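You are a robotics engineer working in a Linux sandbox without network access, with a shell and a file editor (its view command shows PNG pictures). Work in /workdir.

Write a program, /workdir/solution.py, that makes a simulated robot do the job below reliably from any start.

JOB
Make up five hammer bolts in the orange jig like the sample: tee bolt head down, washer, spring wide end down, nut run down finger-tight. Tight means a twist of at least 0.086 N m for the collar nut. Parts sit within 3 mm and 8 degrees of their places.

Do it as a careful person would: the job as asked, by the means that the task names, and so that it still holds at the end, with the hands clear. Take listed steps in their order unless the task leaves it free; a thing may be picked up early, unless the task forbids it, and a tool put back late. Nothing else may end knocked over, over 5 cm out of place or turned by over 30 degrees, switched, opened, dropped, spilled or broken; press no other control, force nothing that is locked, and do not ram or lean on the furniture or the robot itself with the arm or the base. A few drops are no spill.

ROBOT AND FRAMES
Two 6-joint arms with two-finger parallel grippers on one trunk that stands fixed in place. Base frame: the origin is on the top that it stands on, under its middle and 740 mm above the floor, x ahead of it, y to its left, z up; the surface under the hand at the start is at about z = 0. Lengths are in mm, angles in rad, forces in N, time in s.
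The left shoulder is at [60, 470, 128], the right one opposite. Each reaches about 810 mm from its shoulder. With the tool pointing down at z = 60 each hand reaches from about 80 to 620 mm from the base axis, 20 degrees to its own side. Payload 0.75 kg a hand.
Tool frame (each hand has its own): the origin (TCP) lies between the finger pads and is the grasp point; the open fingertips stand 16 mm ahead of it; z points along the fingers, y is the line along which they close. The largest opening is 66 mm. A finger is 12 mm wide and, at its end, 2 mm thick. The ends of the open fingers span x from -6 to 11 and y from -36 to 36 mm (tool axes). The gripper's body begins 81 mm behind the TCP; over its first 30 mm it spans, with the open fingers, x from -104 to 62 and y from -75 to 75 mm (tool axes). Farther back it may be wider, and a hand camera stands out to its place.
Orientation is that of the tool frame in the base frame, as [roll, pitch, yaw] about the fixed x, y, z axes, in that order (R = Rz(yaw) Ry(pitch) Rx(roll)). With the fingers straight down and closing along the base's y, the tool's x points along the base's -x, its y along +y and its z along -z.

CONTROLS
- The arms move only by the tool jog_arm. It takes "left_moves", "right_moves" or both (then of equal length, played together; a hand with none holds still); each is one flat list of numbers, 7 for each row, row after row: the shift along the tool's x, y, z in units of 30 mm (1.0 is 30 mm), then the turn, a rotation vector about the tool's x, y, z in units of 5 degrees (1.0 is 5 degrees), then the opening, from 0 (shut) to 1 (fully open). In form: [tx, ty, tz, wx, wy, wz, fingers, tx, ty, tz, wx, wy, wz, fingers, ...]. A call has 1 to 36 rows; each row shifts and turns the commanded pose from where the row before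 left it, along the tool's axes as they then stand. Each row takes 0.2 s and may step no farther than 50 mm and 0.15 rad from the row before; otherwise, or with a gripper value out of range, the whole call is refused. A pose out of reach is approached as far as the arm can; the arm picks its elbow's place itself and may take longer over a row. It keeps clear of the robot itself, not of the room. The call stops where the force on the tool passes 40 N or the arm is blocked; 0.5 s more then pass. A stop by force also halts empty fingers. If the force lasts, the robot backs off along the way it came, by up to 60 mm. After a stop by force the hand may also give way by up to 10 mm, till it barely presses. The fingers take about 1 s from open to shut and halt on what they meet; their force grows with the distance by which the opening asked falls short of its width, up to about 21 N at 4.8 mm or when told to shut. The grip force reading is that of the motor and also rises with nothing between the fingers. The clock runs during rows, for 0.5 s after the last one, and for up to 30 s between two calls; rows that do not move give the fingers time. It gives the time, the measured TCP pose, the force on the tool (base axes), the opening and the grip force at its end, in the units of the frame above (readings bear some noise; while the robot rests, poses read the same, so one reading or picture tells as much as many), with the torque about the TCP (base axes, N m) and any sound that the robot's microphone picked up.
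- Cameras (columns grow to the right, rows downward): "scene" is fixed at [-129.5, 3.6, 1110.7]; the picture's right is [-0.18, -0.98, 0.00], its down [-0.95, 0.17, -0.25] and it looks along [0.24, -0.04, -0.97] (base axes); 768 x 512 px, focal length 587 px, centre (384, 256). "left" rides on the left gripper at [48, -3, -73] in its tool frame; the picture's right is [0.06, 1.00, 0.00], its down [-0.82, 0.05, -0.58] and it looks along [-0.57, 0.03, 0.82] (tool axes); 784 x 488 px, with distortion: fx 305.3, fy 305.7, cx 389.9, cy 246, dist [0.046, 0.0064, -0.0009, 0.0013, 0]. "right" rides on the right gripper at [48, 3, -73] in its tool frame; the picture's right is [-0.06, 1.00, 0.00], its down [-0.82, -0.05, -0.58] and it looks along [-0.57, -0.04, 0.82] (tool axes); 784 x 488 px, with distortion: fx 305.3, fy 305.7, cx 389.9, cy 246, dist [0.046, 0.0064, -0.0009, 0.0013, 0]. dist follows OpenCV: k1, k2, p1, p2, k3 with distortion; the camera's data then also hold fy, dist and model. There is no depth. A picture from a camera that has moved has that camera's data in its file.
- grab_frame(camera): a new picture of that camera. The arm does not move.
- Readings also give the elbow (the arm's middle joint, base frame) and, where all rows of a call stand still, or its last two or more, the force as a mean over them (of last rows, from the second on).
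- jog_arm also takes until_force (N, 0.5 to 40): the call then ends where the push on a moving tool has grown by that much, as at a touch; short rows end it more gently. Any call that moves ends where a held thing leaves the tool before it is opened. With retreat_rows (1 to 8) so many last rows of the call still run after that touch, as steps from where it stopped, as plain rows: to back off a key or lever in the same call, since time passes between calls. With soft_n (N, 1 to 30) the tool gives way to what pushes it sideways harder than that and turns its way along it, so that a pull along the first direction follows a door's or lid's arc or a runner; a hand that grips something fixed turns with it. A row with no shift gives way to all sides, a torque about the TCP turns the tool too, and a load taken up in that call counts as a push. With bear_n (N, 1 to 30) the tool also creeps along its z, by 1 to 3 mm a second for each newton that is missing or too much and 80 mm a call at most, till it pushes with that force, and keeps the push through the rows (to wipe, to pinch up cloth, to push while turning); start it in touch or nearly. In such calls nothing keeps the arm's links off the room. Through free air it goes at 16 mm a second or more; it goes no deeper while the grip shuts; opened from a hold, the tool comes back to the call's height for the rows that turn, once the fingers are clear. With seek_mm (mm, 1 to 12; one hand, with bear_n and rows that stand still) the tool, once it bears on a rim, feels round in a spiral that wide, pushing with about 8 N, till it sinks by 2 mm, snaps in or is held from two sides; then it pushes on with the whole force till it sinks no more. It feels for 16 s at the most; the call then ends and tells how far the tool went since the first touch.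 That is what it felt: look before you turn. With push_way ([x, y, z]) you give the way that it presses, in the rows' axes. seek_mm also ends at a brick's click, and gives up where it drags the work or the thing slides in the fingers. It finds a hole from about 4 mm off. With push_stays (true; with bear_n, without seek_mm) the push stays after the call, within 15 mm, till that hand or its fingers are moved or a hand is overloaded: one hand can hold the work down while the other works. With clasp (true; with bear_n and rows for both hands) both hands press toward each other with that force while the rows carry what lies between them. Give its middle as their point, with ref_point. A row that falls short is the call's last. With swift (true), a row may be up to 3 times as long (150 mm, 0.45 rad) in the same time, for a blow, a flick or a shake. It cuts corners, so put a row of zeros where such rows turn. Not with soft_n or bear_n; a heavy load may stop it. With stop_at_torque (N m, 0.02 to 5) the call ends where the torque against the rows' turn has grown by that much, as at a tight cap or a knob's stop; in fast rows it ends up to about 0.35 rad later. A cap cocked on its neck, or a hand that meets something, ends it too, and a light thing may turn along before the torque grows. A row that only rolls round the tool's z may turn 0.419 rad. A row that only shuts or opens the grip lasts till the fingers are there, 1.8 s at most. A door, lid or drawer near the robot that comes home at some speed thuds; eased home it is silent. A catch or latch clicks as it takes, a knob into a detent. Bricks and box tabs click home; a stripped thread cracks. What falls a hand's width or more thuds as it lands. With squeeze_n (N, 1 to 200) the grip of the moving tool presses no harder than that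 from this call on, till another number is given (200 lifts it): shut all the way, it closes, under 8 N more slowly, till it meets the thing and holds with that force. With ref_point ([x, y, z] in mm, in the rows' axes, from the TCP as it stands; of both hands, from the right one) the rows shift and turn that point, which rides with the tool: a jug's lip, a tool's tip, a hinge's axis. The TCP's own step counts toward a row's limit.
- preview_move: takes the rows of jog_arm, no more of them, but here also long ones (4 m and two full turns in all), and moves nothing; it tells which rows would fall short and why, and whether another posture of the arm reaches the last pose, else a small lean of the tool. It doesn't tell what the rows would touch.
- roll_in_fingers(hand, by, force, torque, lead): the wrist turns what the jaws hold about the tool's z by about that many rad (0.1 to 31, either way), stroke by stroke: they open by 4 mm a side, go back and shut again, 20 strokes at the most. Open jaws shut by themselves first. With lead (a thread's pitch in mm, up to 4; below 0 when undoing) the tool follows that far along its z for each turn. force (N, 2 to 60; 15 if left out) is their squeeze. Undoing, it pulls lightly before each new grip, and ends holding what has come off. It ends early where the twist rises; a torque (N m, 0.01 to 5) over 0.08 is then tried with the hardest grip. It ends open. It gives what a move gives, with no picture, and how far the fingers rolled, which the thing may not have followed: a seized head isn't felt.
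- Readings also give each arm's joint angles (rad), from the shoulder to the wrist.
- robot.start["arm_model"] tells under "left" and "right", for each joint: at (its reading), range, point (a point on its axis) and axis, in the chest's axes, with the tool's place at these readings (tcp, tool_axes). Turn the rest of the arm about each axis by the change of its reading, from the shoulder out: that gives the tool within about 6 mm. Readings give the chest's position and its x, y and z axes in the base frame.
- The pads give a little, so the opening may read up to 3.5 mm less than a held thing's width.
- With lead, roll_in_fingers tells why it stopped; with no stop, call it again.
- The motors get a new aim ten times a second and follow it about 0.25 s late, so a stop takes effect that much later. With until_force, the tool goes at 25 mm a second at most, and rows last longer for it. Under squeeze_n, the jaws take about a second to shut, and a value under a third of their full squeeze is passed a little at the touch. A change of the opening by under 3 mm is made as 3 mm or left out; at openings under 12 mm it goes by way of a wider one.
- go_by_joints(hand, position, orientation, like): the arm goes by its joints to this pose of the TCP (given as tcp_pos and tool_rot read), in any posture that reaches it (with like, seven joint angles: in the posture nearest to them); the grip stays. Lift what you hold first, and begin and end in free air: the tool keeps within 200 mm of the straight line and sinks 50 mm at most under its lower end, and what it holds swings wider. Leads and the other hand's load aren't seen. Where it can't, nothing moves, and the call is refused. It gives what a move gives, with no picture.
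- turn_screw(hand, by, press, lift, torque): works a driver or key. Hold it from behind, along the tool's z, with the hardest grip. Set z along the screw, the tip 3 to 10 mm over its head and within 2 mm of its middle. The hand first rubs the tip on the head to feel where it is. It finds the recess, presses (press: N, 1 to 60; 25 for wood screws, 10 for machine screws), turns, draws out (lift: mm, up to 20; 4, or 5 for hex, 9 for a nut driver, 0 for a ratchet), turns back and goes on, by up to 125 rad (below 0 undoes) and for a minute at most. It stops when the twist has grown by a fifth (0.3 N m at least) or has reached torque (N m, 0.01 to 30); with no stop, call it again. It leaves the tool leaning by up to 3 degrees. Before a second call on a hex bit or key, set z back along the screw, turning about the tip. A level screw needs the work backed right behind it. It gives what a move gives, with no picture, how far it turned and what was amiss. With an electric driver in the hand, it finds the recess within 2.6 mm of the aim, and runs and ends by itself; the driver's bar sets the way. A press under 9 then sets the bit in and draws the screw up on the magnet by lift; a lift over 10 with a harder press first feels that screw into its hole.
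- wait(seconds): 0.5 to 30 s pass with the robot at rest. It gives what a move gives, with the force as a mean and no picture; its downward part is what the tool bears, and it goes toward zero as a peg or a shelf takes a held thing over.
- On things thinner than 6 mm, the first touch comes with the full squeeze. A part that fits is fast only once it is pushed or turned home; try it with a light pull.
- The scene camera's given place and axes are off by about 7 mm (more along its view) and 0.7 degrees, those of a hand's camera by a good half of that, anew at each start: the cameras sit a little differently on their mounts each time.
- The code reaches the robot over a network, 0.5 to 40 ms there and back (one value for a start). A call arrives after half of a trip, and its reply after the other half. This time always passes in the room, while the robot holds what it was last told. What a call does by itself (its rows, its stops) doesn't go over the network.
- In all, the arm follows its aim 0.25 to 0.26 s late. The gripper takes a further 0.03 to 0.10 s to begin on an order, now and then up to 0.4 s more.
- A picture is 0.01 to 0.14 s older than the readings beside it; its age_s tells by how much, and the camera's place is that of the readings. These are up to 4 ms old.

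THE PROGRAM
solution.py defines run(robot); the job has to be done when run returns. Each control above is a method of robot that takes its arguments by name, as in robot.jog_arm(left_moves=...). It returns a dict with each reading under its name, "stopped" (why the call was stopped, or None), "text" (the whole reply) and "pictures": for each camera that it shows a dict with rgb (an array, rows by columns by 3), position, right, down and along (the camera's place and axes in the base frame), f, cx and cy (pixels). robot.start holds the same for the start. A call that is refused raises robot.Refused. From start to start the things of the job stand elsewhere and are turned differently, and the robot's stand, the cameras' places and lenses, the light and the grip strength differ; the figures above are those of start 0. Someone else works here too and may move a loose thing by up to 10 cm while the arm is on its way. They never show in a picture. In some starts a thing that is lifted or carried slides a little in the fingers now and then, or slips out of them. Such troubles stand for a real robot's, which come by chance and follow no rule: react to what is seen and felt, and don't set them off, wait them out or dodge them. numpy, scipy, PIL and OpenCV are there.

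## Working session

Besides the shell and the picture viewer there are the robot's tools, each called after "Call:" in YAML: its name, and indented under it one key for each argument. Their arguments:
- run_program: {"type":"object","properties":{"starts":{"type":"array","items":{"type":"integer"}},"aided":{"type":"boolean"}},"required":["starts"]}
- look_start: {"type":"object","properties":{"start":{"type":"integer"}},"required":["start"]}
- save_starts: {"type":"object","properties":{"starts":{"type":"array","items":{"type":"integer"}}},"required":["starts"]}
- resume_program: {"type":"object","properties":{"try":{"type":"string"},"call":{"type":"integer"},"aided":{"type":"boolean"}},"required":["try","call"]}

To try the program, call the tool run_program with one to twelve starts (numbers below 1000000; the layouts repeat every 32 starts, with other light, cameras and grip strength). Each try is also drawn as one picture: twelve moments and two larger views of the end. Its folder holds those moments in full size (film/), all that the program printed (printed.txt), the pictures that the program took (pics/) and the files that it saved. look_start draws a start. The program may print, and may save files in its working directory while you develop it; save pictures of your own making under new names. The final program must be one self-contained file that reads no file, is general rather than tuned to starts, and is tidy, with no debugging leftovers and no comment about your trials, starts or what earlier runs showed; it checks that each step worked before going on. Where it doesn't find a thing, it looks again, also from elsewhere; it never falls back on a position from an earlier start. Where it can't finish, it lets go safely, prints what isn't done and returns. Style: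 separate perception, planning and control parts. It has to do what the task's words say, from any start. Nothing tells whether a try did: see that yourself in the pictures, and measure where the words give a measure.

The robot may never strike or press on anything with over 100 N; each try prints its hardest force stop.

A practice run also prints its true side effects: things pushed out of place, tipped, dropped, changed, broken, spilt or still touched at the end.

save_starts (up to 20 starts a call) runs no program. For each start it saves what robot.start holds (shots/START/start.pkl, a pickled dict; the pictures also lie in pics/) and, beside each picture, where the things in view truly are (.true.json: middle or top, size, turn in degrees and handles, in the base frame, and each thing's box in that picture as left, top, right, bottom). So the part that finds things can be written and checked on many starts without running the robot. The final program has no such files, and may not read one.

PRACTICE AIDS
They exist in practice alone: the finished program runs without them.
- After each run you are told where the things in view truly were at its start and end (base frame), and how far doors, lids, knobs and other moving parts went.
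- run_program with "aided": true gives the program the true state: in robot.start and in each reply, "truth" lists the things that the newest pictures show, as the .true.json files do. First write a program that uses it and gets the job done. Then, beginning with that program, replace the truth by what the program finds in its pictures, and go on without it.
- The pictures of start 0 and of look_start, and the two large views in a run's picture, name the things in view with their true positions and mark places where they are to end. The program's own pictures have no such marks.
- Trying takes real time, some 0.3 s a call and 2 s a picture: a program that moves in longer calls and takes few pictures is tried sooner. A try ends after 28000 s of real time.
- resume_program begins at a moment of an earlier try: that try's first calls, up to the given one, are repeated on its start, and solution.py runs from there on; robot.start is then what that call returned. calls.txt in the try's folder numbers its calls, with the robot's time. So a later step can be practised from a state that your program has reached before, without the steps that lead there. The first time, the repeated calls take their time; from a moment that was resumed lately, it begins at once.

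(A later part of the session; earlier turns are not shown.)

```bash
cd /workdir && cat src/a_geometry.py src/b_pictures.py src/c_landmarks.py
```

```text
import contextlib
import copy
import itertools
import re
from dataclasses import dataclass, field, replace
from functools import cached_property

import cv2
import numpy as np
from scipy.spatial.transform import Rotation

# =============================================================================
# Geometry
# =============================================================================

X, Y, Z = np.eye(3)
POINTING_DOWN = np.diag([-1.0, 1.0, -1.0])
DEGREE = np.pi / 180
POSE_STEPS = np.array([0.01] * 3 + [1e-4] * 3)


def turn(vector):
    return cv2.Rodrigues(np.array(vector, float))[0]


def turn_vector(rotation):
    return Rotation.from_matrix(rotation).as_rotvec()


def frame(position=(0, 0, 0), rotation=np.eye(3)):
    pose = np.eye(4)
    pose[:3, :3], pose[:3, 3] = rotation, position
    return pose


def frame_of_axes(position, axes):
    return frame(position, Rotation.from_matrix(np.transpose(axes)).as_matrix())


def inverse(pose):
    return frame(-pose[:3, 3] @ pose[:3, :3], pose[:3, :3].T)


def carry(pose, points):
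    return np.asarray(points, float) @ pose[:3, :3].T + pose[:3, 3]


def shifted(pose, shift):
    return frame(pose[:3, 3] + shift, pose[:3, :3])


def nudged(pose, step):
    """The pose shifted by step[:3] and turned about its own origin by step[3:]."""
    return frame(pose[:3, 3] + step[:3], turn(step[3:]) @ pose[:3, :3])


def difference(pose, other):
    """The step that nudges the other pose into this one."""
    return np.r_[pose[:3, 3] - other[:3, 3], turn_vector(pose[:3, :3] @ other[:3, :3].T)]


def length(vectors):
    return np.linalg.norm(vectors, axis=-1)


def unit(vectors):
    return vectors / np.maximum(length(vectors), 1e-9)[..., None]


def wrapped(angle, period=2 * np.pi):
    return (angle + period / 2) % period - period / 2


def bearing(vector):
    return np.arctan2(vector[1], vector[0])


def toward(angle):
    return np.array([np.cos(angle), np.sin(angle), 0.0])


def slopes(function, x, steps):
    """The value of a function and its Jacobian by finite differences."""
    value = function(x)
    return value, np.array([(function(x + d) - value) / d.sum() for d in np.diag(steps)]).T


class Chain:
    """The kinematics of one arm as its motors read them, in the base frame."""

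    MOVING = [0, 1, 3, 4, 5, 6]

    def __init__(self, description, chest):
        self.home = np.array(description["at"])[self.MOVING]
        self.limits = np.array(description["range"])[self.MOVING]
        self.points = np.array(description["point"])[self.MOVING] + chest
        self.axes = unit(np.array(description["axis"])[self.MOVING])
        self.tool = frame_of_axes(np.add(description["tcp"], chest), description["tool_axes"])
        self.shoulder = self.points[1]

    def forward(self, joints):
        """The tool's pose and its Jacobian."""
        pose, axes, points = np.eye(4), np.empty((6, 3)), np.empty((6, 3))
        for i, angle in enumerate(joints - self.home):
            axes[i], points[i] = pose[:3, :3] @ self.axes[i], carry(pose, self.points[i])
            rotation = turn(self.axes[i] * angle)
            pose = pose @ frame(self.points[i] - rotation @ self.points[i], rotation)
        pose = pose @ self.tool
        return pose, np.vstack([np.cross(axes, pose[:3, 3] - points).T, axes.T])

    def pose(self, joints):
        return self.forward(joints)[0]

    def elbow(self, joints):
        point = self.points[2]
        for i in (1, 0):
            point = self.points[i] + turn(self.axes[i] * (joints[i] - self.home[i])) @ (point - self.points[i])
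        return point

    def solve(self, pose, seed):
        """The joint angles near the seed that give the pose, or None."""
        joints = np.array(seed, float)
        for _ in range(30):
            reached, jacobian = self.forward(joints)
            step = np.linalg.lstsq(jacobian, difference(pose, reached), rcond=None)[0]
            joints += step * min(1.0, 0.5 / max(abs(step).max(), 1e-9))
            if abs(step).max() < 1e-5:
                return joints
        return None

    def sharpen(self, joints, pose):
        """Combines the rounded joint readings with the finer reading of the tool's pose."""
        reached, jacobian = self.forward(joints)
        weights = np.array([1 / 0.07] * 3 + [2000] * 3)
        system = np.vstack([jacobian * weights[:, None], np.eye(6) * 2000])
        wanted = np.r_[difference(pose, reached) * weights, np.zeros(6)]
        return joints + np.linalg.lstsq(system, wanted, rcond=None)[0]


# =============================================================================
# Perception: pictures and edges
# =============================================================================

TABLE_COLOUR = np.array([0.77, 1.0, 0.89])


class View:
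    """A picture with its lens and with the camera's pose in the frame of interest."""

    def __init__(self, picture, pose=None, gains=(1, 1, 1)):
        self.picture, self.rgb, self.gains = picture, picture["rgb"], np.float32(gains)
        self.size = np.array(self.rgb.shape[1::-1])
        self.focal = np.array([picture["f"], picture.get("fy", picture["f"])])
        self.centre = np.array([picture["cx"], picture["cy"]])
        self.distortion = np.array(picture.get("dist", np.zeros(5)), float)
        self.given = frame_of_axes(picture["position"], [picture[k] for k in ("right", "down", "along")])
        self.pose = self.given if pose is None else pose
        self.free = np.ones(self.rgb.shape[:2], bool)

    @property
    def eye(self):
        return self.pose[:3, 3]

    def seen_from(self, pose):
        """The same picture with another pose of the camera."""
        view = copy.copy(self)
        view.pose = pose
        return view

    @cached_property
    def colour(self):
        """The balanced picture; the red of overexposed orange is made up from its green and blue."""
        red, green, blue = np.moveaxis(self.rgb * self.gains, 2, 0)
        clipped = (self.rgb[..., 0] > 248) & (green > 1.2 * blue)
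        red = np.maximum(red, clipped * (green + 1.4 * (green - blue)))
        return cv2.GaussianBlur(np.dstack([red, green, blue]), (0, 0), 0.7)

    @cached_property
    def metal(self):
        """Per pixel, from 0 to 1: greyer, yellower or brighter than the table nearby, and not wood or orange."""
        green, warm, light = greenness(self.colour), warmth(self.colour), self.colour[..., 1]
        table = (green > 0.05) & (warm < 0.01) & self.free
        sums = (np.dstack([green, warm, light, table]) * table[..., None]).astype(np.float32)
        sums = cv2.GaussianBlur(cv2.resize(sums, None, fx=1 / 8, fy=1 / 8, interpolation=cv2.INTER_AREA), (0, 0), 4)
        sums = cv2.resize(sums, tuple(self.size.tolist())) + 0.02 * np.array([0.065, -0.04, np.median(light), 1])
        table_green, table_warm, table_light = np.moveaxis(sums[..., :3] / sums[..., 3:], 2, 0)
        unlike = np.max([(0.85 - green / table_green) / 0.17, (warm - table_warm - 0.014) / 0.018,
                         (light / table_light - 1.25) / 0.2], axis=0)
        return (np.clip(np.minimum(unlike, (0.13 - warm) / 0.05), 0, 1) * self.free).astype(np.float32)

    @cached_property
    def near_metal(self):
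        return cv2.dilate(self.metal, np.ones((5, 5)))

    def project(self, points, pose=None):
        pose = self.pose if pose is None else pose
        seen = (np.asarray(points, float) - pose[:3, 3]) @ pose[:3, :3]
        depth = np.maximum(seen[..., 2], 0.3 * length(seen))
        x, y = seen[..., 0] / depth, seen[..., 1] / depth
        k1, k2, p1, p2, k3 = self.distortion
        r = x * x + y * y
        gain = 1 + r * (k1 + r * (k2 + r * k3))
        bent = [x * gain + 2 * p1 * x * y + p2 * (r + 2 * x * x),
                y * gain + 2 * p2 * x * y + p1 * (r + 2 * y * y)]
        return np.stack(bent, -1) * self.focal + self.centre

    def rays(self, pixels):
        flat = (np.array(pixels, float).reshape(-1, 1, 2) - self.centre) / self.focal
        flat = cv2.undistortPoints(flat, np.eye(3), self.distortion).reshape(-1, 2)
        return np.c_[flat, np.ones(len(flat))] @ self.pose[:3, :3].T

    def on_level(self, pixels, height):
        """Where the rays through the pixels meet a level plane."""
        rays = self.rays(pixels)
        return self.eye + rays * ((height - self.eye[2]) / np.minimum(rays[:, 2], -1e-3))[:, None]

    def lookup(self, image, pixels):
        columns, rows = (np.clip(np.rint(pixels[..., i]), 0, self.size[i] - 1).astype(int) for i in (0, 1))
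        return image[rows, columns]

    def shows(self, pixels, border=4):
        inside = ((pixels >= border) & (pixels < self.size - border)).all(-1)
        return inside & self.lookup(self.free, pixels)

    def sample(self, pixels):
        pixels = pixels.astype(np.float32)
        return cv2.remap(self.colour, pixels[..., 0], pixels[..., 1], cv2.INTER_LINEAR,
                         borderMode=cv2.BORDER_REPLICATE)

    def edge_field(self, blur):
        """Per pixel, the edge's strength (0 to 1) times the cosine and sine of twice its angle."""
        cache = self.__dict__.setdefault("fields", {})
        if blur not in cache:
            dx, dy = (cv2.Sobel(self.colour, cv2.CV_32F, *order) / 8 for order in ((1, 0), (0, 1)))
            doubled = np.dstack([(dx * dx - dy * dy).sum(2), (2 * dx * dy).sum(2)])
            knee = 1.5 + 0.035 * cv2.blur(self.colour.mean(2), (9, 9))
            doubled /= (length(doubled) + knee * knee)[..., None]
            cache[blur] = cv2.GaussianBlur(doubled, (0, 0), blur)
        return cache[blur]

    def outline(self, points, tangents, pose=None):
        """The pixels of edge points and the edges' normals in the picture."""
        pixels = self.project(points, pose)
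        along = unit(self.project(points + 0.1 * tangents, pose) - pixels)
        return pixels, np.stack([-along[..., 1], along[..., 0]], -1)

    def agreement(self, pixels, normals, blur):
        """For each point, how well the picture has an edge with that normal there."""
        found = self.lookup(self.edge_field(blur), pixels)
        nx, ny = normals[..., 0], normals[..., 1]
        return found[..., 0] * (nx * nx - ny * ny) + found[..., 1] * 2 * nx * ny

    def trace(self, pixels, normals, reach, judge):
        """Searches along each normal for the edge that the judge rates best.

        Returns the edges' pixels and which of them were found."""
        offsets = np.arange(-reach - 3, reach + 3.01, 0.5)
        line = pixels[:, None] + normals[:, None] * offsets[:, None]
        aside = normals[:, None, ::-1] * [1, -1]
        profile = sum(self.sample(line + aside * k) for k in (-1, 0, 1)) / 3
        strength, weight = judge(profile, offsets / reach)
        peak = (strength >= np.roll(strength, 1, 1)) & (strength >= np.roll(strength, -1, 1))
        merit = strength * weight * peak * (abs(offsets) <= reach) * self.shows(line)
        best = np.clip(merit.argmax(1), 1, len(offsets) - 2)
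        rows = np.arange(len(best))
        before, top, after = (strength[rows, best + k] for k in (-1, 0, 1))
        finer = np.clip(0.5 * (before - after) / np.minimum(before - 2 * top + after, -1e-6), -1, 1)
        return pixels + normals * (offsets[best] + 0.5 * finer)[:, None], merit[rows, best] > 0


def white_balance(view):
    """The gains that give the table, which fills most of the picture, its usual green."""
    colours = view.rgb[view.free] + 1.0
    ratios = colours / colours[:, 1:2]
    return TABLE_COLOUR / np.median(ratios[ratios[:, 0] < 0.96], axis=0)


def rise(profile):
    """The slope along profiles that are sampled every half pixel, per pixel."""
    return sum(np.roll(profile, -k, 1) - np.roll(profile, k, 1) for k in (1, 2)) / 3


def any_edge(profile, nearness):
    strength = length(rise(profile))
    return strength, (strength > 2.5) * np.exp(-nearness ** 2) / np.sqrt(strength + 5)


def redness(colour):
    return (colour[..., 0] - colour[..., 1]) / (colour.sum(-1) + 20)


def greenness(colour):
    return (colour[..., 1] - (colour[..., 0] + colour[..., 2]) / 2) / (colour.sum(-1) + 20)


def warmth(colour):
    return (colour[..., 0] - colour[..., 2]) / (colour.sum(-1) + 20)


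def orange(colour):
    return (greenness(colour) < 0) & (warmth(colour) > 0.08)


def segment(start, end, count):
    """Edge points and their tangents along a straight piece."""
    start, end = np.array(start, float), np.array(end, float)
    shares = (np.arange(count) + 0.5) / count
    return start + np.outer(shares, end - start), np.tile(unit(end - start), (count, 1))


def circle(radius, height, count, start=0.0, end=2 * np.pi):
    angles = start + (np.arange(count) + 0.5) / count * (end - start)
    cos, sin = np.cos(angles), np.sin(angles)
    return np.c_[radius * cos, radius * sin, np.full(count, height)], np.c_[-sin, cos, 0 * cos]


def joined(pieces):
    return tuple(np.concatenate(column) for column in zip(*pieces))


def fit_edges(misses, x, steps, spread, scale, rounds=4):
    """Robust Gauss-Newton on the misses (pixels), with a prior that holds x near zero.

    Returns x, the misses, and the information that they give on x."""
    prior = np.diag(1 / np.square(spread))
    for _ in range(rounds):
        miss, jacobian = slopes(misses, x, steps)
        weighted = jacobian.T / (1 + (miss / scale) ** 2) / (0.7 * scale) ** 2
        information = weighted @ jacobian
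        x = x - np.linalg.solve(information + prior, weighted @ miss + prior @ x)
    return x, misses(x), information


# =============================================================================
# Perception: the jig, the fingers and the arms' true geometry
#
# The world frame lies on the table under the jig's middle, y along the jig.
# =============================================================================

JIG_HALF = np.array([28.2, 175.3])
JIG_TOP = 24.6
POCKET_HALF = np.array([6.5, 17.7])
POCKET_MOUTH = 22.4
POCKET_FLOOR = 14.0
POCKETS = np.outer(np.arange(-2, 3), 64 * Y)


def rectangle(middle, half, heights, spacing):
    """The sides at +x, +y, -x and -y, each at its own height, with outward normals."""
    corners = np.array([[1, -1], [1, 1], [-1, 1], [-1, -1], [1, -1]]) * half + middle[:2]
    return joined(segment([*a, z], [*b, z], int(length(b - a) / spacing))
                  for a, b, z in zip(corners, corners[1:], heights))


def jig_rim(profile, nearness):
    strength = -rise(profile[..., 0] - profile[..., 1])
    return strength, (strength > 3) & np.roll(orange(profile), 6, 1) & np.roll(redness(profile) < -0.008, -6, 1)


def pocket_rim(profile, nearness):
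    strength = rise(profile[..., 0])
    return strength, (strength > 3) & np.roll(orange(profile), 6, 1) & np.roll(orange(profile), -6, 1)


def orange_patch(view):
    """The pose and the length of the largest orange patch before the robot, or None."""
    mask = orange(view.colour) & view.free
    count, labels = cv2.connectedComponents(mask.astype(np.uint8))
    best, best_area = None, 2000
    for label in np.flatnonzero(np.bincount(labels.ravel(), minlength=count)[1:] > 150) + 1:
        points = view.on_level(np.argwhere(labels == label)[:, ::-1], 0.8 * JIG_TOP)[:, :2]
        corners = cv2.boxPoints(cv2.minAreaRect(points.astype(np.float32))).astype(float)
        across, along = sorted(np.diff(corners[:3], axis=0), key=length)
        middle, area = corners.mean(0), length(across) * length(along)
        if area > best_area and length(across) < 100 and 0 < middle[0] < 650 and abs(middle[1]) < 450:
            heading = wrapped(bearing(along) - np.pi / 2, np.pi)
            best, best_area = (frame([*middle, 0], turn(heading * Z)), length(along)), area
    return best


def fit_jig(view, empty_pockets, reach):
    """The camera's pose by the jig's edges and the information on it, or None."""
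    sides = np.r_[view.eye[:2], -view.eye[:2]] > np.tile(JIG_HALF, 2)
    rims = [(rectangle(np.zeros(3), JIG_HALF, np.where(sides, 0, JIG_TOP), 5.5), jig_rim)]
    if len(empty_pockets):
        pockets = joined(rectangle(p, POCKET_HALF, [POCKET_MOUTH] * 4, 3.2) for p in empty_pockets)
        rims.append((pockets, pocket_rim))
    step = np.zeros(6)
    for radius in [r for r in (45, 30, 20, 12, 6) if r <= reach] + [3, 3]:
        found = []
        for (points, tangents), judge in rims:
            pixels, normals = view.outline(points, tangents, nudged(view.pose, step))
            edges, seen = view.trace(pixels, normals, radius, judge)
            found.append((points[seen], edges[seen], normals[seen]))
        points, edges, normals = joined(found)
        if len(points) < 25:
            return None
        step, miss, information = fit_edges(
            lambda x: ((view.project(points, nudged(view.pose, x)) - edges) * normals).sum(1),
            step, POSE_STEPS, [30] * 3 + [0.15] * 3, max(radius / 4, 0.5), rounds=5)
    return (nudged(view.pose, step), information) if np.median(abs(miss)) < 0.4 else None


def finger_corners(opening, side):
    """The outline of a finger in the tool frame: down the pad, across the tip and up the back."""
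    pad = opening / 2
    return np.array([[-10.9, pad + 0.9, -32], [-2.4, pad + 0.9, 17.9], [7.9, pad + 0.9, 17.8],
                     [9.6, pad + 0.8, 14], [16.1, pad + 12.2, -16]]) * [1, side, 1]


def finger_edges(opening):
    pieces = []
    for side in (-1, 1):
        corners = finger_corners(opening, side)
        pieces += [segment(corners[i], corners[i + 1], count) for i, count in ((0, 30), (1, 8), (3, 24))]
    return joined(pieces)


def past_fingers(view, camera, opening):
    """The part of a hand camera's picture that the fingers leave free."""
    free = np.ones(view.rgb.shape[:2], np.uint8)
    for side in (-1, 1):
        corners = finger_corners(opening, side)
        outline = view.project(np.vstack([corners[0] + 0.5 * (corners[0] - corners[1]), corners]), camera)
        knee = view.project(corners[4] + 0.7 * (corners[4] - corners[3]), camera)
        far = view.centre[0] + side * 3000
        polygon = np.vstack([outline, knee, [far, knee[1] - 60], [far, 3000]])
        cv2.fillPoly(free, [np.rint(polygon).astype(np.int32)], 0)
    return cv2.erode(free, np.ones((7, 7), np.uint8)) > 0


def fit_fingers(view, camera, opening, reach):
    """The camera's pose in the tool frame by the fingers' edges and the information on it."""
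    view = View(view.picture)
    points, tangents = finger_edges(opening)
    shifts = np.array(list(itertools.product(np.arange(-reach, reach + 0.1), repeat=3)))
    normals = view.outline(points, tangents, camera)[1]
    merit = view.agreement(view.project(points - shifts[:, None], camera), normals, 3).mean(1)
    camera = shifted(camera, shifts[merit.argmax()])
    step = np.zeros(6)
    for radius in (6, 3, 3):
        pixels, normals = view.outline(points, tangents, nudged(camera, step))
        edges, seen = view.trace(pixels, normals, radius, any_edge)
        step, miss, information = fit_edges(
            lambda x: ((view.project(points, nudged(camera, x)) - edges) * normals).sum(1)[seen],
            step, POSE_STEPS, [5] * 3 + [0.3 * DEGREE] * 3, max(radius / 4, 0.5))
    good = seen.mean() > 0.5 and np.median(abs(miss)) < 0.6
    return (nudged(camera, step), information) if good else None


def cross_matrix(vector):
    return np.cross(np.eye(3), vector)


class Calibration:
    """Where an arm's tool and camera truly are for given joint readings.

    The unknowns are the pose of the arm's foot, the zero of each joint beyond
    the first, and the camera's seat on the hand."""

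    SPREAD = np.r_[40, 40, 1.5, np.array([0.35, 0.35, 4, 0.8, 0.8, 3.5, 3.5, 3.5]) * DEGREE,
                   3.5, 3.5, 3.5, [0.22 * DEGREE] * 3]
    JIG_NOISE = np.array([0.2] * 3 + [0.06 * DEGREE] * 3)
    FINGER_NOISE = np.array([0.3] * 3 + [0.15 * DEGREE] * 3)

    def __init__(self, chain, seat):
        self.chain, self.given_seat = chain, seat
        self.foot = frame(chain.shoulder * [1, 1, 0])
        self.anchor(np.eye(4))

    def anchor(self, jig):
        """Starts afresh from a rough pose of the jig in the base frame."""
        self.given_foot = inverse(jig) @ self.foot
        self.values = np.zeros(len(self.SPREAD))
        self.covariance = np.diag(self.SPREAD ** 2)
        self.sightings = []

    @property
    def base(self):
        return nudged(self.given_foot, self.values[:6]) @ inverse(self.foot)

    @property
    def zeros(self):
        return np.r_[0, self.values[6:11]]

    @property
    def seat(self):
        return nudged(self.given_seat, self.values[11:])

    @property
    def shoulder(self):
        return carry(self.base, self.chain.shoulder)

    def tool(self, joints):
        return self.base @ self.chain.pose(joints + self.zeros)

    def joints_for(self, pose, seed):
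        joints = self.chain.solve(inverse(self.base) @ pose, seed + self.zeros)
        return None if joints is None else joints - self.zeros

    def camera(self, joints):
        """The camera's pose and its Jacobian; in the tool frame if there are no joints."""
        if joints is None:
            return self.seat, np.eye(6, len(self.SPREAD), 11)
        base = self.base
        tool, by_joints = self.chain.forward(joints + self.zeros)
        tool = base @ tool
        camera = tool @ self.seat
        by_foot, by_tool = np.eye(6), np.eye(6)
        by_foot[:3, 3:] = -cross_matrix(camera[:3, 3] - carry(base, self.foot[:3, 3]))
        by_tool[:3, 3:] = -cross_matrix(camera[:3, 3] - tool[:3, 3])
        by_joints = by_tool @ np.kron(np.eye(2), base[:3, :3]) @ by_joints
        return camera, np.hstack([by_foot, by_joints[:, 1:], np.kron(np.eye(2), tool[:3, :3])])

    def doubt(self, joints, point):
        """How many millimetres a world point may lie from where the camera is thought to see it."""
        camera, jacobian = self.camera(joints)
        jacobian = jacobian[:3] - cross_matrix(point - camera[:3, 3]) @ jacobian[3:]
        return np.sqrt(np.trace(jacobian @ self.covariance @ jacobian.T))

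    def add(self, joints, pose, information):
        """Takes in a measured pose of the camera, in the tool frame if there are no joints."""
        noise = np.diag((self.FINGER_NOISE if joints is None else self.JIG_NOISE) ** 2)
        self.sightings.append((joints, pose, information @ np.linalg.inv(np.eye(6) + noise @ information)))
        for _ in range(4 if len(self.sightings) < 12 else 1):
            system, pull = np.diag(self.SPREAD ** -2.0), -self.values / self.SPREAD ** 2
            for joints, pose, weight in self.sightings:
                camera, jacobian = self.camera(joints)
                miss = difference(pose, camera)
                if len(self.sightings) >= 12:
                    weight = weight / (1 + miss @ weight @ miss / 40)
                system += jacobian.T @ weight @ jacobian
                pull += jacobian.T @ weight @ miss
            self.covariance = np.linalg.inv(system)
            self.values = self.values + self.covariance @ pull
```

```bash
cd /workdir && cat src/d_shapes.py src/d_tfixtures.py
```

```text
# =============================================================================
# Perception: the shapes of the parts
#
# A part's frame lies in the middle of its underside, z along its axis.
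# =============================================================================

EDGE_SPACING = 2.0
FINE_BITS = 4


def ring(radius, height):
    return circle(radius, height, int(2 * np.pi * radius / EDGE_SPACING))


def line(start, end):
    return segment(start, end, max(1, round(length(np.subtract(end, start)) / EDGE_SPACING)))


class Prism:
    """A convex piece of a part, with an outline that runs counter-clockwise."""

    def __init__(self, outline, low, high):
        self.low, self.high = low, high
        self.outline = np.array(outline, float)
        sides = unit(np.roll(self.outline, -1, 0) - self.outline)
        outward = np.c_[sides[:, 1], -sides[:, 0], np.zeros(len(sides))]
        self.normals = np.vstack([outward, Z, -Z])
        self.offsets = np.r_[(outward[:, :2] * self.outline).sum(1), high, -low]
        self.sharp = self.outline[(sides * np.roll(sides, 1, 0)).sum(1) < 0.7]
        self.corners = np.vstack([np.c_[self.outline, np.full(len(sides), z)] for z in (low, high)])

    @cached_property
    def fixed_edges(self):
        rims = [line([*a, z], [*b, z]) for z in (self.low, self.high)
                for a, b in zip(self.outline, np.roll(self.outline, -1, 0))]
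        return joined(rims + [line([*a, self.low], [*a, self.high]) for a in self.sharp])

    def edges(self, eye):
        return self.fixed_edges

    def hides(self, points, eye):
        room = self.offsets - 0.1 - points @ self.normals.T
        rate = (eye - points) @ self.normals.T + 1e-9
        enters = np.where(rate < 0, room / rate, 0).max(1)
        leaves = np.where(rate > 0, room / rate, 1).min(1)
        return np.maximum(enters, 0) < leaves


class Cylinder(Prism):
    def __init__(self, radius, low, high):
        super().__init__(circle(radius, 0, 20)[0][:, :2], low, high)
        self.radius = radius

    @cached_property
    def fixed_edges(self):
        return joined(ring(self.radius, z) for z in (self.low, self.high))

    def edges(self, eye):
        half = np.arccos(min(1.0, self.radius / max(length(eye[:2]), 1e-6)))
        feet = [self.radius * toward(bearing(eye) + angle) for angle in (half, -half)]
        return joined([self.fixed_edges] + [line(p + self.low * Z, p + self.high * Z) for p in feet])


class Solid:
    """A part made of convex pieces, with marks such as the rims of a bore."""

    def __init__(self, pieces, marks, hole=None):
        self.pieces, self.marks, self.hole = pieces, joined(marks), hole
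        self.corners = np.vstack([piece.corners for piece in pieces])

    def edges(self, eye):
        points, tangents = joined([piece.edges(eye) for piece in self.pieces] + [self.marks])
        seen = ~np.any([piece.hides(points, eye) for piece in self.pieces], axis=0)
        return points[seen], tangents[seen]

    def paint(self, canvas, project):
        for piece in self.pieces:
            cv2.fillConvexPoly(canvas, cv2.convexHull(project(piece.corners)), 1, shift=FINE_BITS)
        if self.hole is not None:
            cv2.fillPoly(canvas, [project(self.hole)], 0, shift=FINE_BITS)


class Coil:
    """A conical spring whose wire lies flat for half a turn at either end."""

    def __init__(self, wide, narrow, height, wire, turns):
        self.wire = wire
        wound = np.linspace(0, turns, int(24 * turns))
        radii, angles = np.linspace(wide, narrow, len(wound)), 2 * np.pi * wound
        heights = np.interp(wound, [0.5, turns - 0.5], [wire, height - wire])
        self.points = np.c_[radii * np.cos(angles), radii * np.sin(angles), heights]
        self.tangents = unit(np.gradient(self.points, axis=0))
        self.corners = np.vstack([circle(wide + wire, 0, 20)[0], circle(narrow + wire, height, 20)[0]])
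        self.pieces = [self]

    def edges(self, eye):
        aside = self.wire * unit(np.cross(self.tangents, eye - self.points))
        return np.vstack([self.points + aside, self.points - aside]), np.vstack([self.tangents] * 2)

    def paint(self, canvas, project):
        scale = length(np.ptp(project(self.corners), axis=0)) / 2 ** FINE_BITS / 50
        cv2.polylines(canvas, [project(self.points)], False, 1, max(1, round(2.2 * self.wire * scale)), shift=FINE_BITS)


class TeeHead(Prism):
    """A bolt's head, rounded at two corners. From above its flanks mirror the ground and don't show."""

    def __init__(self, half_length, half_width, rounding, height):
        arc = circle(rounding, 0, 5, -np.pi / 2, 0)[0][:, :2] + [half_length - rounding, rounding - half_width]
        half = np.vstack([arc, [half_length, half_width]])
        super().__init__(np.vstack([half, -half]), 0, height)

    def edges(self, eye):
        points, tangents = self.fixed_edges
        shown = points[:, 2] > (self.high - 0.1 if unit(eye)[2] > 0.5 else -1)
        return points[shown], tangents[shown]


@dataclass(frozen=True, eq=False)
class Kind:
    """A kind of part.

    rests: the tilts of its axis at which it can lie still, upright first.
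    period: the turn about its axis after which it looks the same, 0 if it is round.
    rights_from: a tilt from which it falls back on its underside.
    seat: the height of its underside in the finished hammer bolt.
    grips: the height on its axis where it is gripped and its width there, upright and otherwise.
    bite: how far the fingertips reach past that height."""

    name: str
    shape: object
    height: float
    rests: tuple
    period: float
    rights_from: float
    seat: float
    grips: tuple
    bite: float

    def resting(self, tilt, heading, place):
        """Its pose when it rests so tilted, with its middle over a place on a support."""
        rotation = turn(heading * Z) @ turn(tilt * X)
        middle = rotation @ (self.height / 2 * Z)
        lowest = (self.shape.corners @ rotation[2]).min()
        return frame(place - [middle[0], middle[1], lowest], rotation)


BOLT = Kind("bolt", Solid([TeeHead(17, 6, 5, 10), Cylinder(5.75, 10, 51.6)], [ring(4.9, 52)]),
            height=52, rests=(0, 90 * DEGREE), period=np.pi, rights_from=4 * DEGREE,
            seat=POCKET_FLOOR, grips=((43, 12), (40, 12)), bite=9)
WASHER = Kind("washer", Solid([Cylinder(17.9, 0, 4)], [ring(8.45, 4)], hole=ring(8.45, 4)[0]),
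              height=4, rests=(0,), period=0, rights_from=0,
              seat=JIG_TOP, grips=((2, 36), (2, 36)), bite=5)
SPRING = Kind("spring", Coil(15.1, 10.8, 24, 0.95, 4.75),
              height=24, rests=(0, 99 * DEGREE, np.pi), period=2 * np.pi, rights_from=28 * DEGREE,
              seat=JIG_TOP + 4, grips=((9, 30), (9, 30)), bite=3)
HEXAGON = [10.3 * toward(corner * np.pi / 3)[:2] for corner in range(6)]
NUT = Kind("nut", Solid([Cylinder(12.9, 0, 3.2), Prism(HEXAGON, 3.2, 12.6)], [ring(5.45, 12.6), ring(5.45, 0)]),
           height=13, rests=(0, 110 * DEGREE, np.pi), period=np.pi / 3, rights_from=35 * DEGREE,
           seat=JIG_TOP + 28, grips=((8, 18), (2.5, 26)), bite=3.5)
KINDS = (BOLT, WASHER, SPRING, NUT)


@dataclass(eq=False)
class Part:
    kind: Kind
    pose: np.ndarray
    score: float = 0.0
    imprint: object = None

    def at(self, pose):
        return replace(self, pose=pose)

    @property
    def middle(self):
        return carry(self.pose, self.kind.height / 2 * Z)

    @property
    def tilt(self):
        return np.arccos(np.clip(self.pose[2, 2], -1, 1))

    @property
    def upright(self):
        return self.tilt < 0.5

    @property
    def lying(self):
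        return 0.5 <= self.tilt < np.pi - 0.5

    @property
    def grip(self):
        return self.kind.grips[0 if self.upright else 1][0]

    @property
    def width(self):
        return self.kind.grips[0 if self.upright else 1][1]

    @property
    def floor(self):
        return carry(self.pose, self.kind.shape.corners)[:, 2].min()


# =============================================================================
# Perception: the racks and the sample's stand
# =============================================================================

FACES = np.vstack([circle(1, 0, 16, -np.pi / 16, 31 * np.pi / 16)[0], Z])
RACK_PLATE, RACK_PEG, RACK_TOP = 6.0, 18.0, 26.0
STAND_DEPTH, SAMPLE_TOP, CARD_TOP = 63.0, 73.0, 121.0


def block(points, grow=0.0):
    """An obstacle that stands on the table: its extent along each of the FACES."""
    return (np.asarray(points) @ FACES.T).max(0) + grow


def post(place, radius, top):
    return block(ring(radius, top)[0] + place * [1, 1, 0])


def blocks_of(part):
    return [block(carry(part.pose, piece.corners)) for piece in part.kind.shape.pieces]


def outside(obstacle, points):
    """How far points lie beside an obstacle's footprint; negative within it."""
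    return (np.asarray(points) @ FACES[:-1].T - obstacle[:-1]).max(-1)


@dataclass
class Fixtures:
    """The wooden racks, and the stand with the sample and its card, as obstacles."""

    racks: list = field(default_factory=list)
    stands: list = field(default_factory=list)
    jig: np.ndarray = field(default_factory=lambda: block(rectangle(0 * Z, JIG_HALF, [JIG_TOP] * 4, 2)[0]))

    def supports(self, kind, place):
        """The heights on which a part of this kind can rest near the place."""
        heights, within = [], False
        on_rack = [RACK_PLATE, RACK_PEG] if kind is WASHER else [RACK_PLATE]
        for obstacle, tops in [(self.jig, [JIG_TOP])] + [(rack, on_rack) for rack in self.racks]:
            beside = outside(obstacle, place)
            heights += tops if beside < 5 else []
            within |= beside < -20
        return heights + ([] if within else [0.0])

    def holds_sample(self, place):
        return any(outside(stand, place) < 4 for stand in self.stands)


def sample_stand(footprint):
    """The obstacles of the stand and of the card along its far side, or None if the plate is not that narrow."""
    corners = np.c_[cv2.boxPoints(cv2.minAreaRect(footprint[:, :2].astype(np.float32))), np.zeros(4)]
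    across, along = sorted(np.diff(corners[:3], axis=0), key=length)
    if length(across) > 1.6 * STAND_DEPTH or length(along) < 2.5 * STAND_DEPTH or abs(corners[:, 1].mean()) > 450:
        return None
    back = unit(across) * np.sign(across[0])
    front = corners[np.argsort(corners @ back)[:2]]
    rear = front + STAND_DEPTH * back
    return [block(np.vstack([front, rear]) + SAMPLE_TOP * Z), block(rear + (CARD_TOP - 7) * Z, 7)]


def find_fixtures(views):
    """Finds the wooden plates: the racks, and the narrow stand that bears the sample."""
    grid = np.stack(np.meshgrid(np.arange(-400, 450, 4.0), np.arange(-660, 660, 4.0), [0]), -1)[:, :, 0]
    votes = np.zeros(grid.shape[:2], int)
    for view in views:
        pixels = view.project(grid + RACK_PLATE * Z)
        colours = view.lookup(view.colour, pixels)
        votes += view.shows(pixels) * (1 * (warmth(colours) > 0.14) - (redness(colours) < -0.02))
    fixtures = Fixtures()
    mask = (votes > 0) & (outside(fixtures.jig, grid) > 12)
    count, labels = cv2.connectedComponents(cv2.morphologyEx(mask.astype(np.uint8), cv2.MORPH_OPEN, np.ones((2, 2))))
    for label in np.flatnonzero(np.bincount(labels.ravel(), minlength=count)[1:] > 200) + 1:
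        footprint = grid[labels == label]
        if stand := sample_stand(footprint):
            fixtures.stands += stand
        else:
            fixtures.racks.append(block(footprint + RACK_TOP * Z))
    return fixtures
```

```bash
cd /workdir && cat src/d_zparts.py src/e_planning.py
```

```text
# =============================================================================
# Perception: finding the parts
# =============================================================================

FAINT, CLEAR, SURE = 0.2, 0.36, 0.5
RESTING = (4, 4, 0.3, 0.01, 0.01, 0.25)
GRIPPED = (1.5, 0.3, 1, 0.005, 0.04, 0.03)
SEATED = (3, 3, 0.03, 0.002, 0.002, 0.1)
SEATED_WELL = (1.5, 1.5, 0.1, 0.005, 0.005, 0.2)
STACKED = (3, 3, 1.5, 0.03, 0.03, 0.2)
THREADED = (0.7, 0.7, 3, 0.02, 0.02, 0.2)
SEEN_IN_STACK = {BOLT: 0.25, WASHER: 0.25, SPRING: 0.08, NUT: 0.35}


def match(view, shape, pose, reach):
    """Slides the shape's edges over the picture by up to so many pixels.

    Returns the merit of the best place and the pose that is shifted there, level."""
    points, tangents = shape.edges(carry(inverse(pose), view.eye))
    pixels, normals = view.outline(carry(pose, points), tangents @ pose[:3, :3].T)
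    step = max(2, round(reach / 7))
    steps = np.arange(-(reach // step), reach // step + 1) * step
    shifts = np.stack(np.meshgrid(steps, steps), -1).reshape(-1, 1, 2)
    moved = pixels + shifts
    merit = view.agreement(moved, normals, 0.75 * step) * view.lookup(view.near_metal, moved) - 0.15
    merit = (merit * view.shows(moved)).mean(1)
    middle = carry(pose, points.mean(0))
    best = view.on_level(view.project(middle) + shifts[merit.argmax()], middle[2])[0]
    return merit.max(), shifted(pose, best - middle)


def edge_support(view, shape, pose):
    """How well the shape's edges agree with the picture, and the share of them that is in sight."""
    points, tangents = shape.edges(carry(inverse(pose), view.eye))
    pixels, normals = view.outline(carry(pose, points), tangents @ pose[:3, :3].T)
    shown = view.shows(pixels)
    agreement = view.agreement(pixels, normals, 0.6) * view.lookup(view.near_metal, pixels)
    return max(0.0, agreement[shown].sum()) / max(shown.sum(), 1), shown.mean()


def overlap(view, shape, pose):
    """How well the shape's silhouette coincides with the metal round it, from 0 to 1."""
    outline = view.project(carry(pose, shape.corners))
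    border = max(2, round(5 * view.focal[0] / length(pose[:3, 3] - view.eye)))
    low = np.clip(outline.min(0).astype(int) - border, 0, view.size - 1)
    high = np.clip(outline.max(0).astype(int) + border + 1, low + 1, view.size)
    window = np.s_[low[1]:high[1], low[0]:high[0]]
    canvas = np.zeros(view.free[window].shape, np.uint8)
    shape.paint(canvas, lambda points: np.int32((view.project(carry(pose, points)) - low) * 2 ** FINE_BITS))
    inside, metal = canvas * view.free[window], view.metal[window]
    return (inside * metal).sum() / (np.maximum(inside, metal).sum() + 1)


def likeness(view, shape, pose):
    agreement, shown = edge_support(view, shape, pose)
    return np.sqrt(agreement) * overlap(view, shape, pose) * min(1.0, shown / 0.75)


def fit_shape(views, shape, pose, spread, radii=(4, 2.5, 2)):
    """The pose near the given one that puts the shape's edges on those of the pictures."""
    step = np.zeros(6)
    for radius in radii:
        now, traces = nudged(pose, step), []
        for view in views:
            points, tangents = shape.edges(carry(inverse(now), view.eye))
            pixels, normals = view.outline(carry(now, points), tangents @ now[:3, :3].T)
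            edges, seen = view.trace(pixels, normals, radius, any_edge)
            seen &= view.agreement(edges, normals, 0.6) > 0.2
            traces.append((view, points[seen], edges[seen], normals[seen]))

        def misses(x):
            return np.concatenate([((view.project(carry(nudged(pose, x), points)) - edges) * normals).sum(1)
                                   for view, points, edges, normals in traces])

        step = fit_edges(misses, step, POSE_STEPS, spread, max(radius / 3, 0.8), rounds=2)[0]
    return nudged(pose, step)


def spots(view):
    """The pixels where a patch of metal of about a part's size lies."""
    scale = view.focal[0] / view.eye[2]
    edgy = cv2.dilate(length(view.edge_field(0.6)), np.ones((int(6 * scale) + 1,) * 2)) > 0.5
    metal = cv2.morphologyEx(view.metal, cv2.MORPH_OPEN, np.ones((2, 2))) * edgy
    density = cv2.GaussianBlur(metal, (0, 0), 11 * scale) - 0.7 * cv2.blur(view.metal, (int(70 * scale),) * 2)
    peaks = (density == cv2.dilate(density, np.ones((int(28 * scale),) * 2))) & (density > 0.12)
    peaks = np.argwhere(peaks)[:, ::-1].astype(float)
    return peaks[view.shows(peaks, 10)]


def headings(kind, tilt):
    """The headings worth trying for a part that rests at this tilt."""
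    if 0 < tilt < np.pi:
        return np.arange(16) * np.pi / 8
    count = {BOLT: 8, WASHER: 1, SPRING: 8, NUT: 3}[kind]
    return np.arange(count) / count * kind.period


def fitted(views, kind, pose, spread=RESTING):
    pose = fit_shape(views, kind.shape, pose, spread)
    return Part(kind, pose, likeness(views[-1], kind.shape, pose))


def refined(view, part):
    """A part fitted anew to a very close picture, and rated by its edges alone."""
    shape = part.kind.shape
    pose = fit_shape([view], shape, part.pose, RESTING)
    if part.kind in (BOLT, NUT) and part.upright:
        spins = [pose @ frame(rotation=turn(spin * DEGREE * Z)) for spin in range(-16, 17, 2)]
        pose = fit_shape([view], shape, max(spins, key=lambda pose: edge_support(view, shape, pose)), RESTING, (2.5, 2))
    return Part(part.kind, pose, edge_support(view, shape, pose)[0])


def identify(view, pixel, fixtures, reach=13.0):
    """The parts, of any kind and however they rest, that best explain the picture near the pixel."""
    tries = []
    for kind in KINDS:
        for tilt in kind.rests:
            middle = Part(kind, kind.resting(tilt, 0, 0 * Z)).middle[2]
            for height in fixtures.supports(kind, view.on_level(pixel, middle + RACK_PLATE)[0]):
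                place = view.on_level(pixel, middle + height)[0] - middle * Z
                pixels = int(reach * view.focal[0] / (view.eye[2] - middle))
                found = [match(view, kind.shape, kind.resting(tilt, heading, place), pixels)
                         for heading in headings(kind, tilt)]
                found.sort(key=lambda item: -item[0])
                tries += [Part(kind, pose, likeness(view, kind.shape, pose)) for _, pose in found[:2]]
    tries.sort(key=lambda part: -part.score)
    return sorted((fitted([view], part.kind, part.pose) for part in tries[:7]), key=merit, reverse=True)


def confirmed(views, part):
    """The part as fitted to, and rated by, all the pictures that have it in plain sight."""
    shape = part.kind.shape
    views = [view for view in views if length((part.middle - view.eye)[:2]) < 1.2 * view.eye[2]
             and view.shows(view.project(carry(part.pose, shape.corners))).mean() > 0.8]
    if len(views) < 2:
        return Part(part.kind, part.pose, 0.85 * part.score)
    pose = fit_shape(views, shape, part.pose, RESTING, (3, 2))
    scores = sorted(likeness(view, shape, fit_shape([view], shape, pose, (1, 1, 0.1, 0.01, 0.01, 0.01), (2,)))
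                    for view in views)
    return Part(part.kind, pose, np.mean(scores[-max(2, len(scores) - 1):]))


def merit(part):
    """The score, less for a part that does not stand as such parts mostly do."""
    return part.score * (1.0 if part.tilt < 0.3 else 0.85)


def covers(part, view, pixel):
    outline = cv2.convexHull(view.project(carry(part.pose, part.kind.shape.corners)).astype(np.float32))
    return cv2.pointPolygonTest(outline, tuple(pixel), True) > -2


def find_parts(views, fixtures, allowed, known=()):
    """The loose parts, besides the known ones, that the pictures show at allowed places, the surest first."""
    found = []
    for view in views:
        for pixel in spots(view):
            place = view.on_level(pixel, 12)[0]
            if (not allowed(place) or length((place - view.eye)[:2]) > 1.1 * view.eye[2]
                    or any(covers(part, view, pixel) for part in [*known, *(p for p in found if p.score > SURE)])):
                continue
            tries = [part for part in identify(view, pixel, fixtures) if part.score > FAINT]
            found += sorted((confirmed(views, part) for part in tries[:5]), key=merit)[-1:]
    parts = []
    for part in sorted(found, key=merit, reverse=True):
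        if part.score > FAINT and all(length((part.middle - other.middle)[:2]) > 22 for other in [*known, *parts]):
            parts.append(part)
    return parts


class Imprint:
    """The edges that a part shows in one close picture, set back onto its shape."""

    def __init__(self, view, part):
        view = view.seen_from(inverse(part.pose) @ view.pose)
        canvas = np.zeros(view.free.shape, np.uint8)
        part.kind.shape.paint(canvas, lambda points: np.int32(view.project(points) * 2 ** FINE_BITS))
        ridges = cv2.Canny(np.uint8(view.colour.clip(0, 255)), 25, 50, L2gradient=True) > 0
        pixels = np.argwhere(ridges & view.free & (cv2.dilate(canvas, np.ones((5, 5))) > 0))[::2, ::-1]
        known = part.kind.shape.edges(view.eye)[0]
        depths = length(known - view.eye)[length(pixels[:, None] - view.project(known)).argmin(1)]
        doubled = view.lookup(view.edge_field(0.6), pixels)
        angles = np.arctan2(doubled[:, 1], doubled[:, 0]) / 2
        self.points = view.eye + unit(view.rays(pixels)) * depths[:, None]
        self.tangents = np.c_[-np.sin(angles), np.cos(angles)] @ view.pose[:3, :2].T

    def edges(self, eye):
        return self.points, self.tangents

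    def support(self, view, pose, blur):
        pixels, normals = view.outline(carry(pose, self.points), self.tangents @ pose[:3, :3].T)
        shown = view.shows(pixels)
        return view.agreement(pixels, normals, blur)[shown].sum() / max(shown.sum(), 0.7 * len(shown))


def find_again(view, part, others, spread):
    """A part by its imprint: near its last pose, or near one of the others if that fits clearly better."""
    others = sorted(others, key=lambda pose: -part.imprint.support(view, pose, 1.5))
    poses = [fit_shape([view], part.imprint, pose, spread) for pose in [part.pose] + others[:4]]
    scores = np.array([part.imprint.support(view, pose, 0.6) for pose in poses])
    best = np.argmax(scores * [1.1, 1, 1, 1, 1])
    return replace(part, pose=poses[best], score=scores[best])


def find_held(view, held):
    """The held part in the tool frame, allowing for a slide or a swivel between the pads."""
    pivot = frame([PAD_MIDDLE, 0, FINGERTIP - held.kind.bite])
    slides = [z * Z for z in range(-4, 14)] + [x * X + z * Z for x in (-6, -4, -2, 2, 4, 6) for z in (0, 4)]
    slips = [nudged(pivot, np.r_[slide, swivel * Y]) @ inverse(pivot) @ held.pose
             for slide, swivel in itertools.product(slides, np.arange(-5, 6) * 5 * DEGREE)]
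    return find_again(view.seen_from(inverse(view.tool) @ view.pose), held, slips, GRIPPED)


def find_seated(view, part, pocket):
    """A part that has just been let go, supposing that it has come to rest in its seat."""
    seated = frame(pocket + part.kind.seat * Z, turn(np.cross(part.pose[:3, 2], Z)) @ part.pose[:3, :3])
    others = [shifted(seated, [x, y, 0]) for x in range(-4, 5) for y in range(-4, 5)]
    return find_again(view, part.at(seated), others, SEATED)


def find_nut(view, pocket, height):
    """The nut on the pocket's bolt, at about that height, in a picture from between the fingers."""
    tries = [match(view, NUT.shape, frame(pocket + height * Z, turn(spin * Z)), 6) for spin in headings(NUT, 0)]
    return max((fitted([view], NUT, pose, STACKED) for _, pose in tries), key=lambda part: part.score)


def read_stack(view, pocket):
    """The parts that a pocket holds, from the bolt up, in a picture from the side."""
    stack = []
    for kind in KINDS:
        def support(pose):
            return edge_support(view, kind.shape, pose)[0]

        heights = kind.seat + np.arange(0, 13 if kind is NUT else 1, 2.0)
        spins = [np.pi / 2] if kind is BOLT else headings(kind, 0)
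        poses = sorted((frame(pocket + z * Z, turn(spin * Z)) for z in heights for spin in spins), key=support)
        pose = max((fit_shape([view], kind.shape, pose, THREADED if kind is NUT else SEATED_WELL)
                    for pose in poses[-4:]), key=support)
        stack.append(Part(kind, pose, support(pose)))
    note("stacked", *[p.score for p in stack], stack[-1].pose[2, 3] - NUT.seat)
    return stack[:max([i + 1 for i, part in enumerate(stack) if part.score > SEEN_IN_STACK[part.kind]] + [0])]


# =============================================================================
# Planning: reach, clearance and paths
# =============================================================================

FULL_OPENING = 66.0
FINGERTIP = 16.0
WRIST_BEHIND = 200.0
WRIST_REACH = 598.0
EASY_REACH = 586.0
ELBOW_OUTWARD = 36.0
HAND_OUTWARD = 105.0
FAR = 60.0


def upright(heading):
    """The tool's rotation with the fingers down and the camera looking toward the heading."""
    return turn(heading * Z) @ POINTING_DOWN


def elbow_room(chain, joints):
    """How much farther the elbow may swing out; a wall stands beside the robot's left foot."""
    return abs(chain.shoulder[1]) + ELBOW_OUTWARD - chain.elbow(joints)[1]


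def joints_at(model, pose, reach=EASY_REACH):
    """The joint angles for a world pose in the elbow-up posture, or None."""
    chain = model.chain
    wrist = carry(inverse(model.base) @ pose, -WRIST_BEHIND * Z) - chain.shoulder
    if not 130 < length(wrist) < reach:
        return None
    waist, fold = bearing(wrist), 2 * np.arccos(length(wrist) / (WRIST_REACH + 10))
    shoulder, elbow = np.arctan2(length(wrist[:2]), wrist[2]) - fold / 2 - 0.2, fold + 0.2
    roll = wrapped(bearing(-pose[:3, 0] @ model.base[:3, :3]) - waist)
    sense = np.sign(chain.axes[0, 2])
    seed = np.array([sense * waist, shoulder, elbow, 0, np.pi - shoulder - elbow, -sense * roll])
    joints = model.joints_for(pose, seed)
    if joints is None:
        return None
    joints[5] = wrapped(joints[5])
    easy = reach == EASY_REACH
    inside = (abs(joints - chain.limits.mean(1)) < np.ptp(chain.limits, axis=1) / 2 - (0.1 if easy else 0)).all()
    tucked = elbow_room(chain, joints) > (0 if easy else -12)
    return joints if inside and tucked and abs(joints[3]) < 1.3 and joints[4] > 0.25 else None


def joint_path(model, start, pose, pace):
    """Joint angles, row by row, that swing the tool round the shoulder to the pose, or None."""
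    goal = joints_at(model, pose, WRIST_REACH)
    if goal is None:
        return None
    ends = np.array([model.tool(start)[:3, 3], pose[:3, 3]]) - model.shoulder
    radii, angles = length(ends[:, :2]), np.unwrap(np.arctan2(ends[:, 1], ends[:, 0]))
    way = length([np.diff(radii)[0], radii.max() * np.diff(angles)[0], np.diff(ends[:, 2])[0]])
    twist = abs(goal - start)[[0, 3, 5]].sum() + abs((goal - start)[[1, 2, 4]].sum())
    count = int(np.ceil(1.3 * max(way / pace, twist / 0.11, 0.1)))
    path = []
    for share in np.arange(1, count + 1) / count:
        share -= 0.3 * np.sin(2 * np.pi * share) / (2 * np.pi)
        mix = np.array([1 - share, share])
        seed = mix @ [start, goal]
        position = model.shoulder + mix @ radii * toward(mix @ angles) + mix @ ends[:, 2] * Z
        joints = model.joints_for(frame(position, model.tool(seed)[:3, :3]), seed)
        path.append(seed if joints is None else joints)
    return path


def finger_balls(opening):
    rows = []
    for up, thick in ((0, 3), (8, 6), (18, 10), (30, 15), (42, 20), (55, 28), (70, 42)):
        across = np.linspace(-6 - 0.15 * up, 9 + 0.22 * up, 3)
        rows += [[x, side * (opening / 2 + y), FINGERTIP - up, up / 14]
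                 for x in across for y in (0, thick) for side in (-1, 1)]
    return np.array(rows)


def body_balls():
    rail = itertools.product((-27, 0, 27), np.linspace(-69, 69, 7), (-87, -102), [9])
    bracket = itertools.product((-96, -74, -52), (-20, 0, 20), (-96, -135), [12])
    camera = itertools.product((38, 56), (-7, 7), [-70], [11])
    wrist = itertools.product([0], [0], (-135, -170, -205), [42])
    return np.array([*rail, *bracket, *camera, *wrist])


def hand_balls(opening, held=None):
    """Balls (x, y, z, radius) in the tool frame that outline the hand and what it holds."""
    balls = [finger_balls(opening), body_balls()]
    if held is not None:
        corners = carry(held.pose, held.kind.shape.corners[::2])
        balls.append(np.c_[corners, np.zeros(len(corners))])
    return np.vstack(balls)


def robot_blocks(models):
    """The camera mast and the arms' feet."""
    mast = np.mean([model.base[:3, 3] for model in models], axis=0)
    blocks = [post(mast, 55, 80), post(mast - 10 * X, 36, 1000)]
    for model in models:
        blocks += [post(model.shoulder, 108, 20), post(model.shoulder, 68, 85), post(model.shoulder, 48, 200),
                   post(model.shoulder - 130 * X, 70, 75)]
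    return blocks


class Space:
    """The free space among a set of obstacles, for one arm."""

    def __init__(self, model, blocks):
        self.model, self.blocks = model, np.array(blocks)

    def clearance(self, pose, balls):
        """How far the balls stay from the obstacles and from the side of the bench."""
        points = carry(pose, balls[:, :3])
        extents = points @ FACES.T
        near = self.blocks[(extents.min(0) - self.blocks).max(1) < FAR]
        apart = (extents[:, None] - near).max(2).min(1, initial=FAR)
        sideways = abs(carry(inverse(self.model.base), points)[:, 1]) - abs(self.model.chain.shoulder[1])
        return (np.minimum(apart, HAND_OUTWARD - sideways) - balls[:, 3]).min()

    def admits(self, pose, balls, margin):
        above_table = (carry(pose, balls[:, :3])[:, 2] - balls[:, 3]).min()
        return min(above_table, self.clearance(pose, balls)) >= margin and joints_at(self.model, pose) is not None

    def raised(self, pose, height):
        """The pose at that height, moved toward or from the shoulder until the arm can take it."""
        outward = unit((pose[:3, 3] - self.model.shoulder) * [1, 1, 0])
        for shift in sorted(range(-120, 161, 20), key=abs):
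            moved = shifted(pose, shift * outward + max(0.0, height - pose[2, 3]) * Z)
            if joints_at(self.model, moved) is not None:
                return moved
        return None

    def route(self, start, goal, balls, pace):
        """The joint path to the goal at the lowest height that is clear, or None."""
        begin = self.model.tool(start)
        margin = min(12.0, self.clearance(begin, balls) - 1.5, self.clearance(goal, balls) - 1.5)
        outward = unit((begin[:3, 3] + goal[:3, 3] - 2 * self.model.shoulder) * [1, 1, 0])
        between = frame(self.model.shoulder * [1, 1, 0] + 330 * outward, upright(bearing(outward)))
        for detour, height in itertools.product((False, True), (0, 95, 120, 150, 185, 230, 280)):
            stops = [begin, between, goal] if detour else [begin, goal]
            stops = [self.raised(stop, height) for stop in stops if stop[2, 3] < height - 5] + [goal]
            path = self.through(start, stops, pace)
            if path and all(self.passes(joints, balls, margin) for joints in path):
                return path
        return None

    def through(self, start, stops, pace):
        path = [start]
        for stop in stops:
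            leg = None if stop is None else joint_path(self.model, path[-1], stop, pace)
            if leg is None:
                return None
            path += leg + leg[-1:]
        return path[1:-1]

    def passes(self, joints, balls, margin):
        tucked = elbow_room(self.model.chain, joints) > -15
        return tucked and self.clearance(self.model.tool(joints), balls) >= margin

    def viewpoint(self, target, distance, rotation, slant):
        """A tool pose, leaning if it must, that sees the target so far off the tool's axis, or None."""
        across = np.cross(unit((target - self.model.shoulder) * [1, 1, 0]), Z)
        aim = self.model.seat[:3, 3] + distance * turn(-slant * Y) @ Z
        for lean in (0, 0.12, -0.12, 0.25, -0.25, 0.38, -0.38, 0.5, -0.5, 0.62, 0.75):
            leaned = turn(lean * across) @ rotation
            pose = frame(target - leaned @ aim, leaned)
            if self.admits(pose, hand_balls(FULL_OPENING), 12):
                return pose
        return None
```

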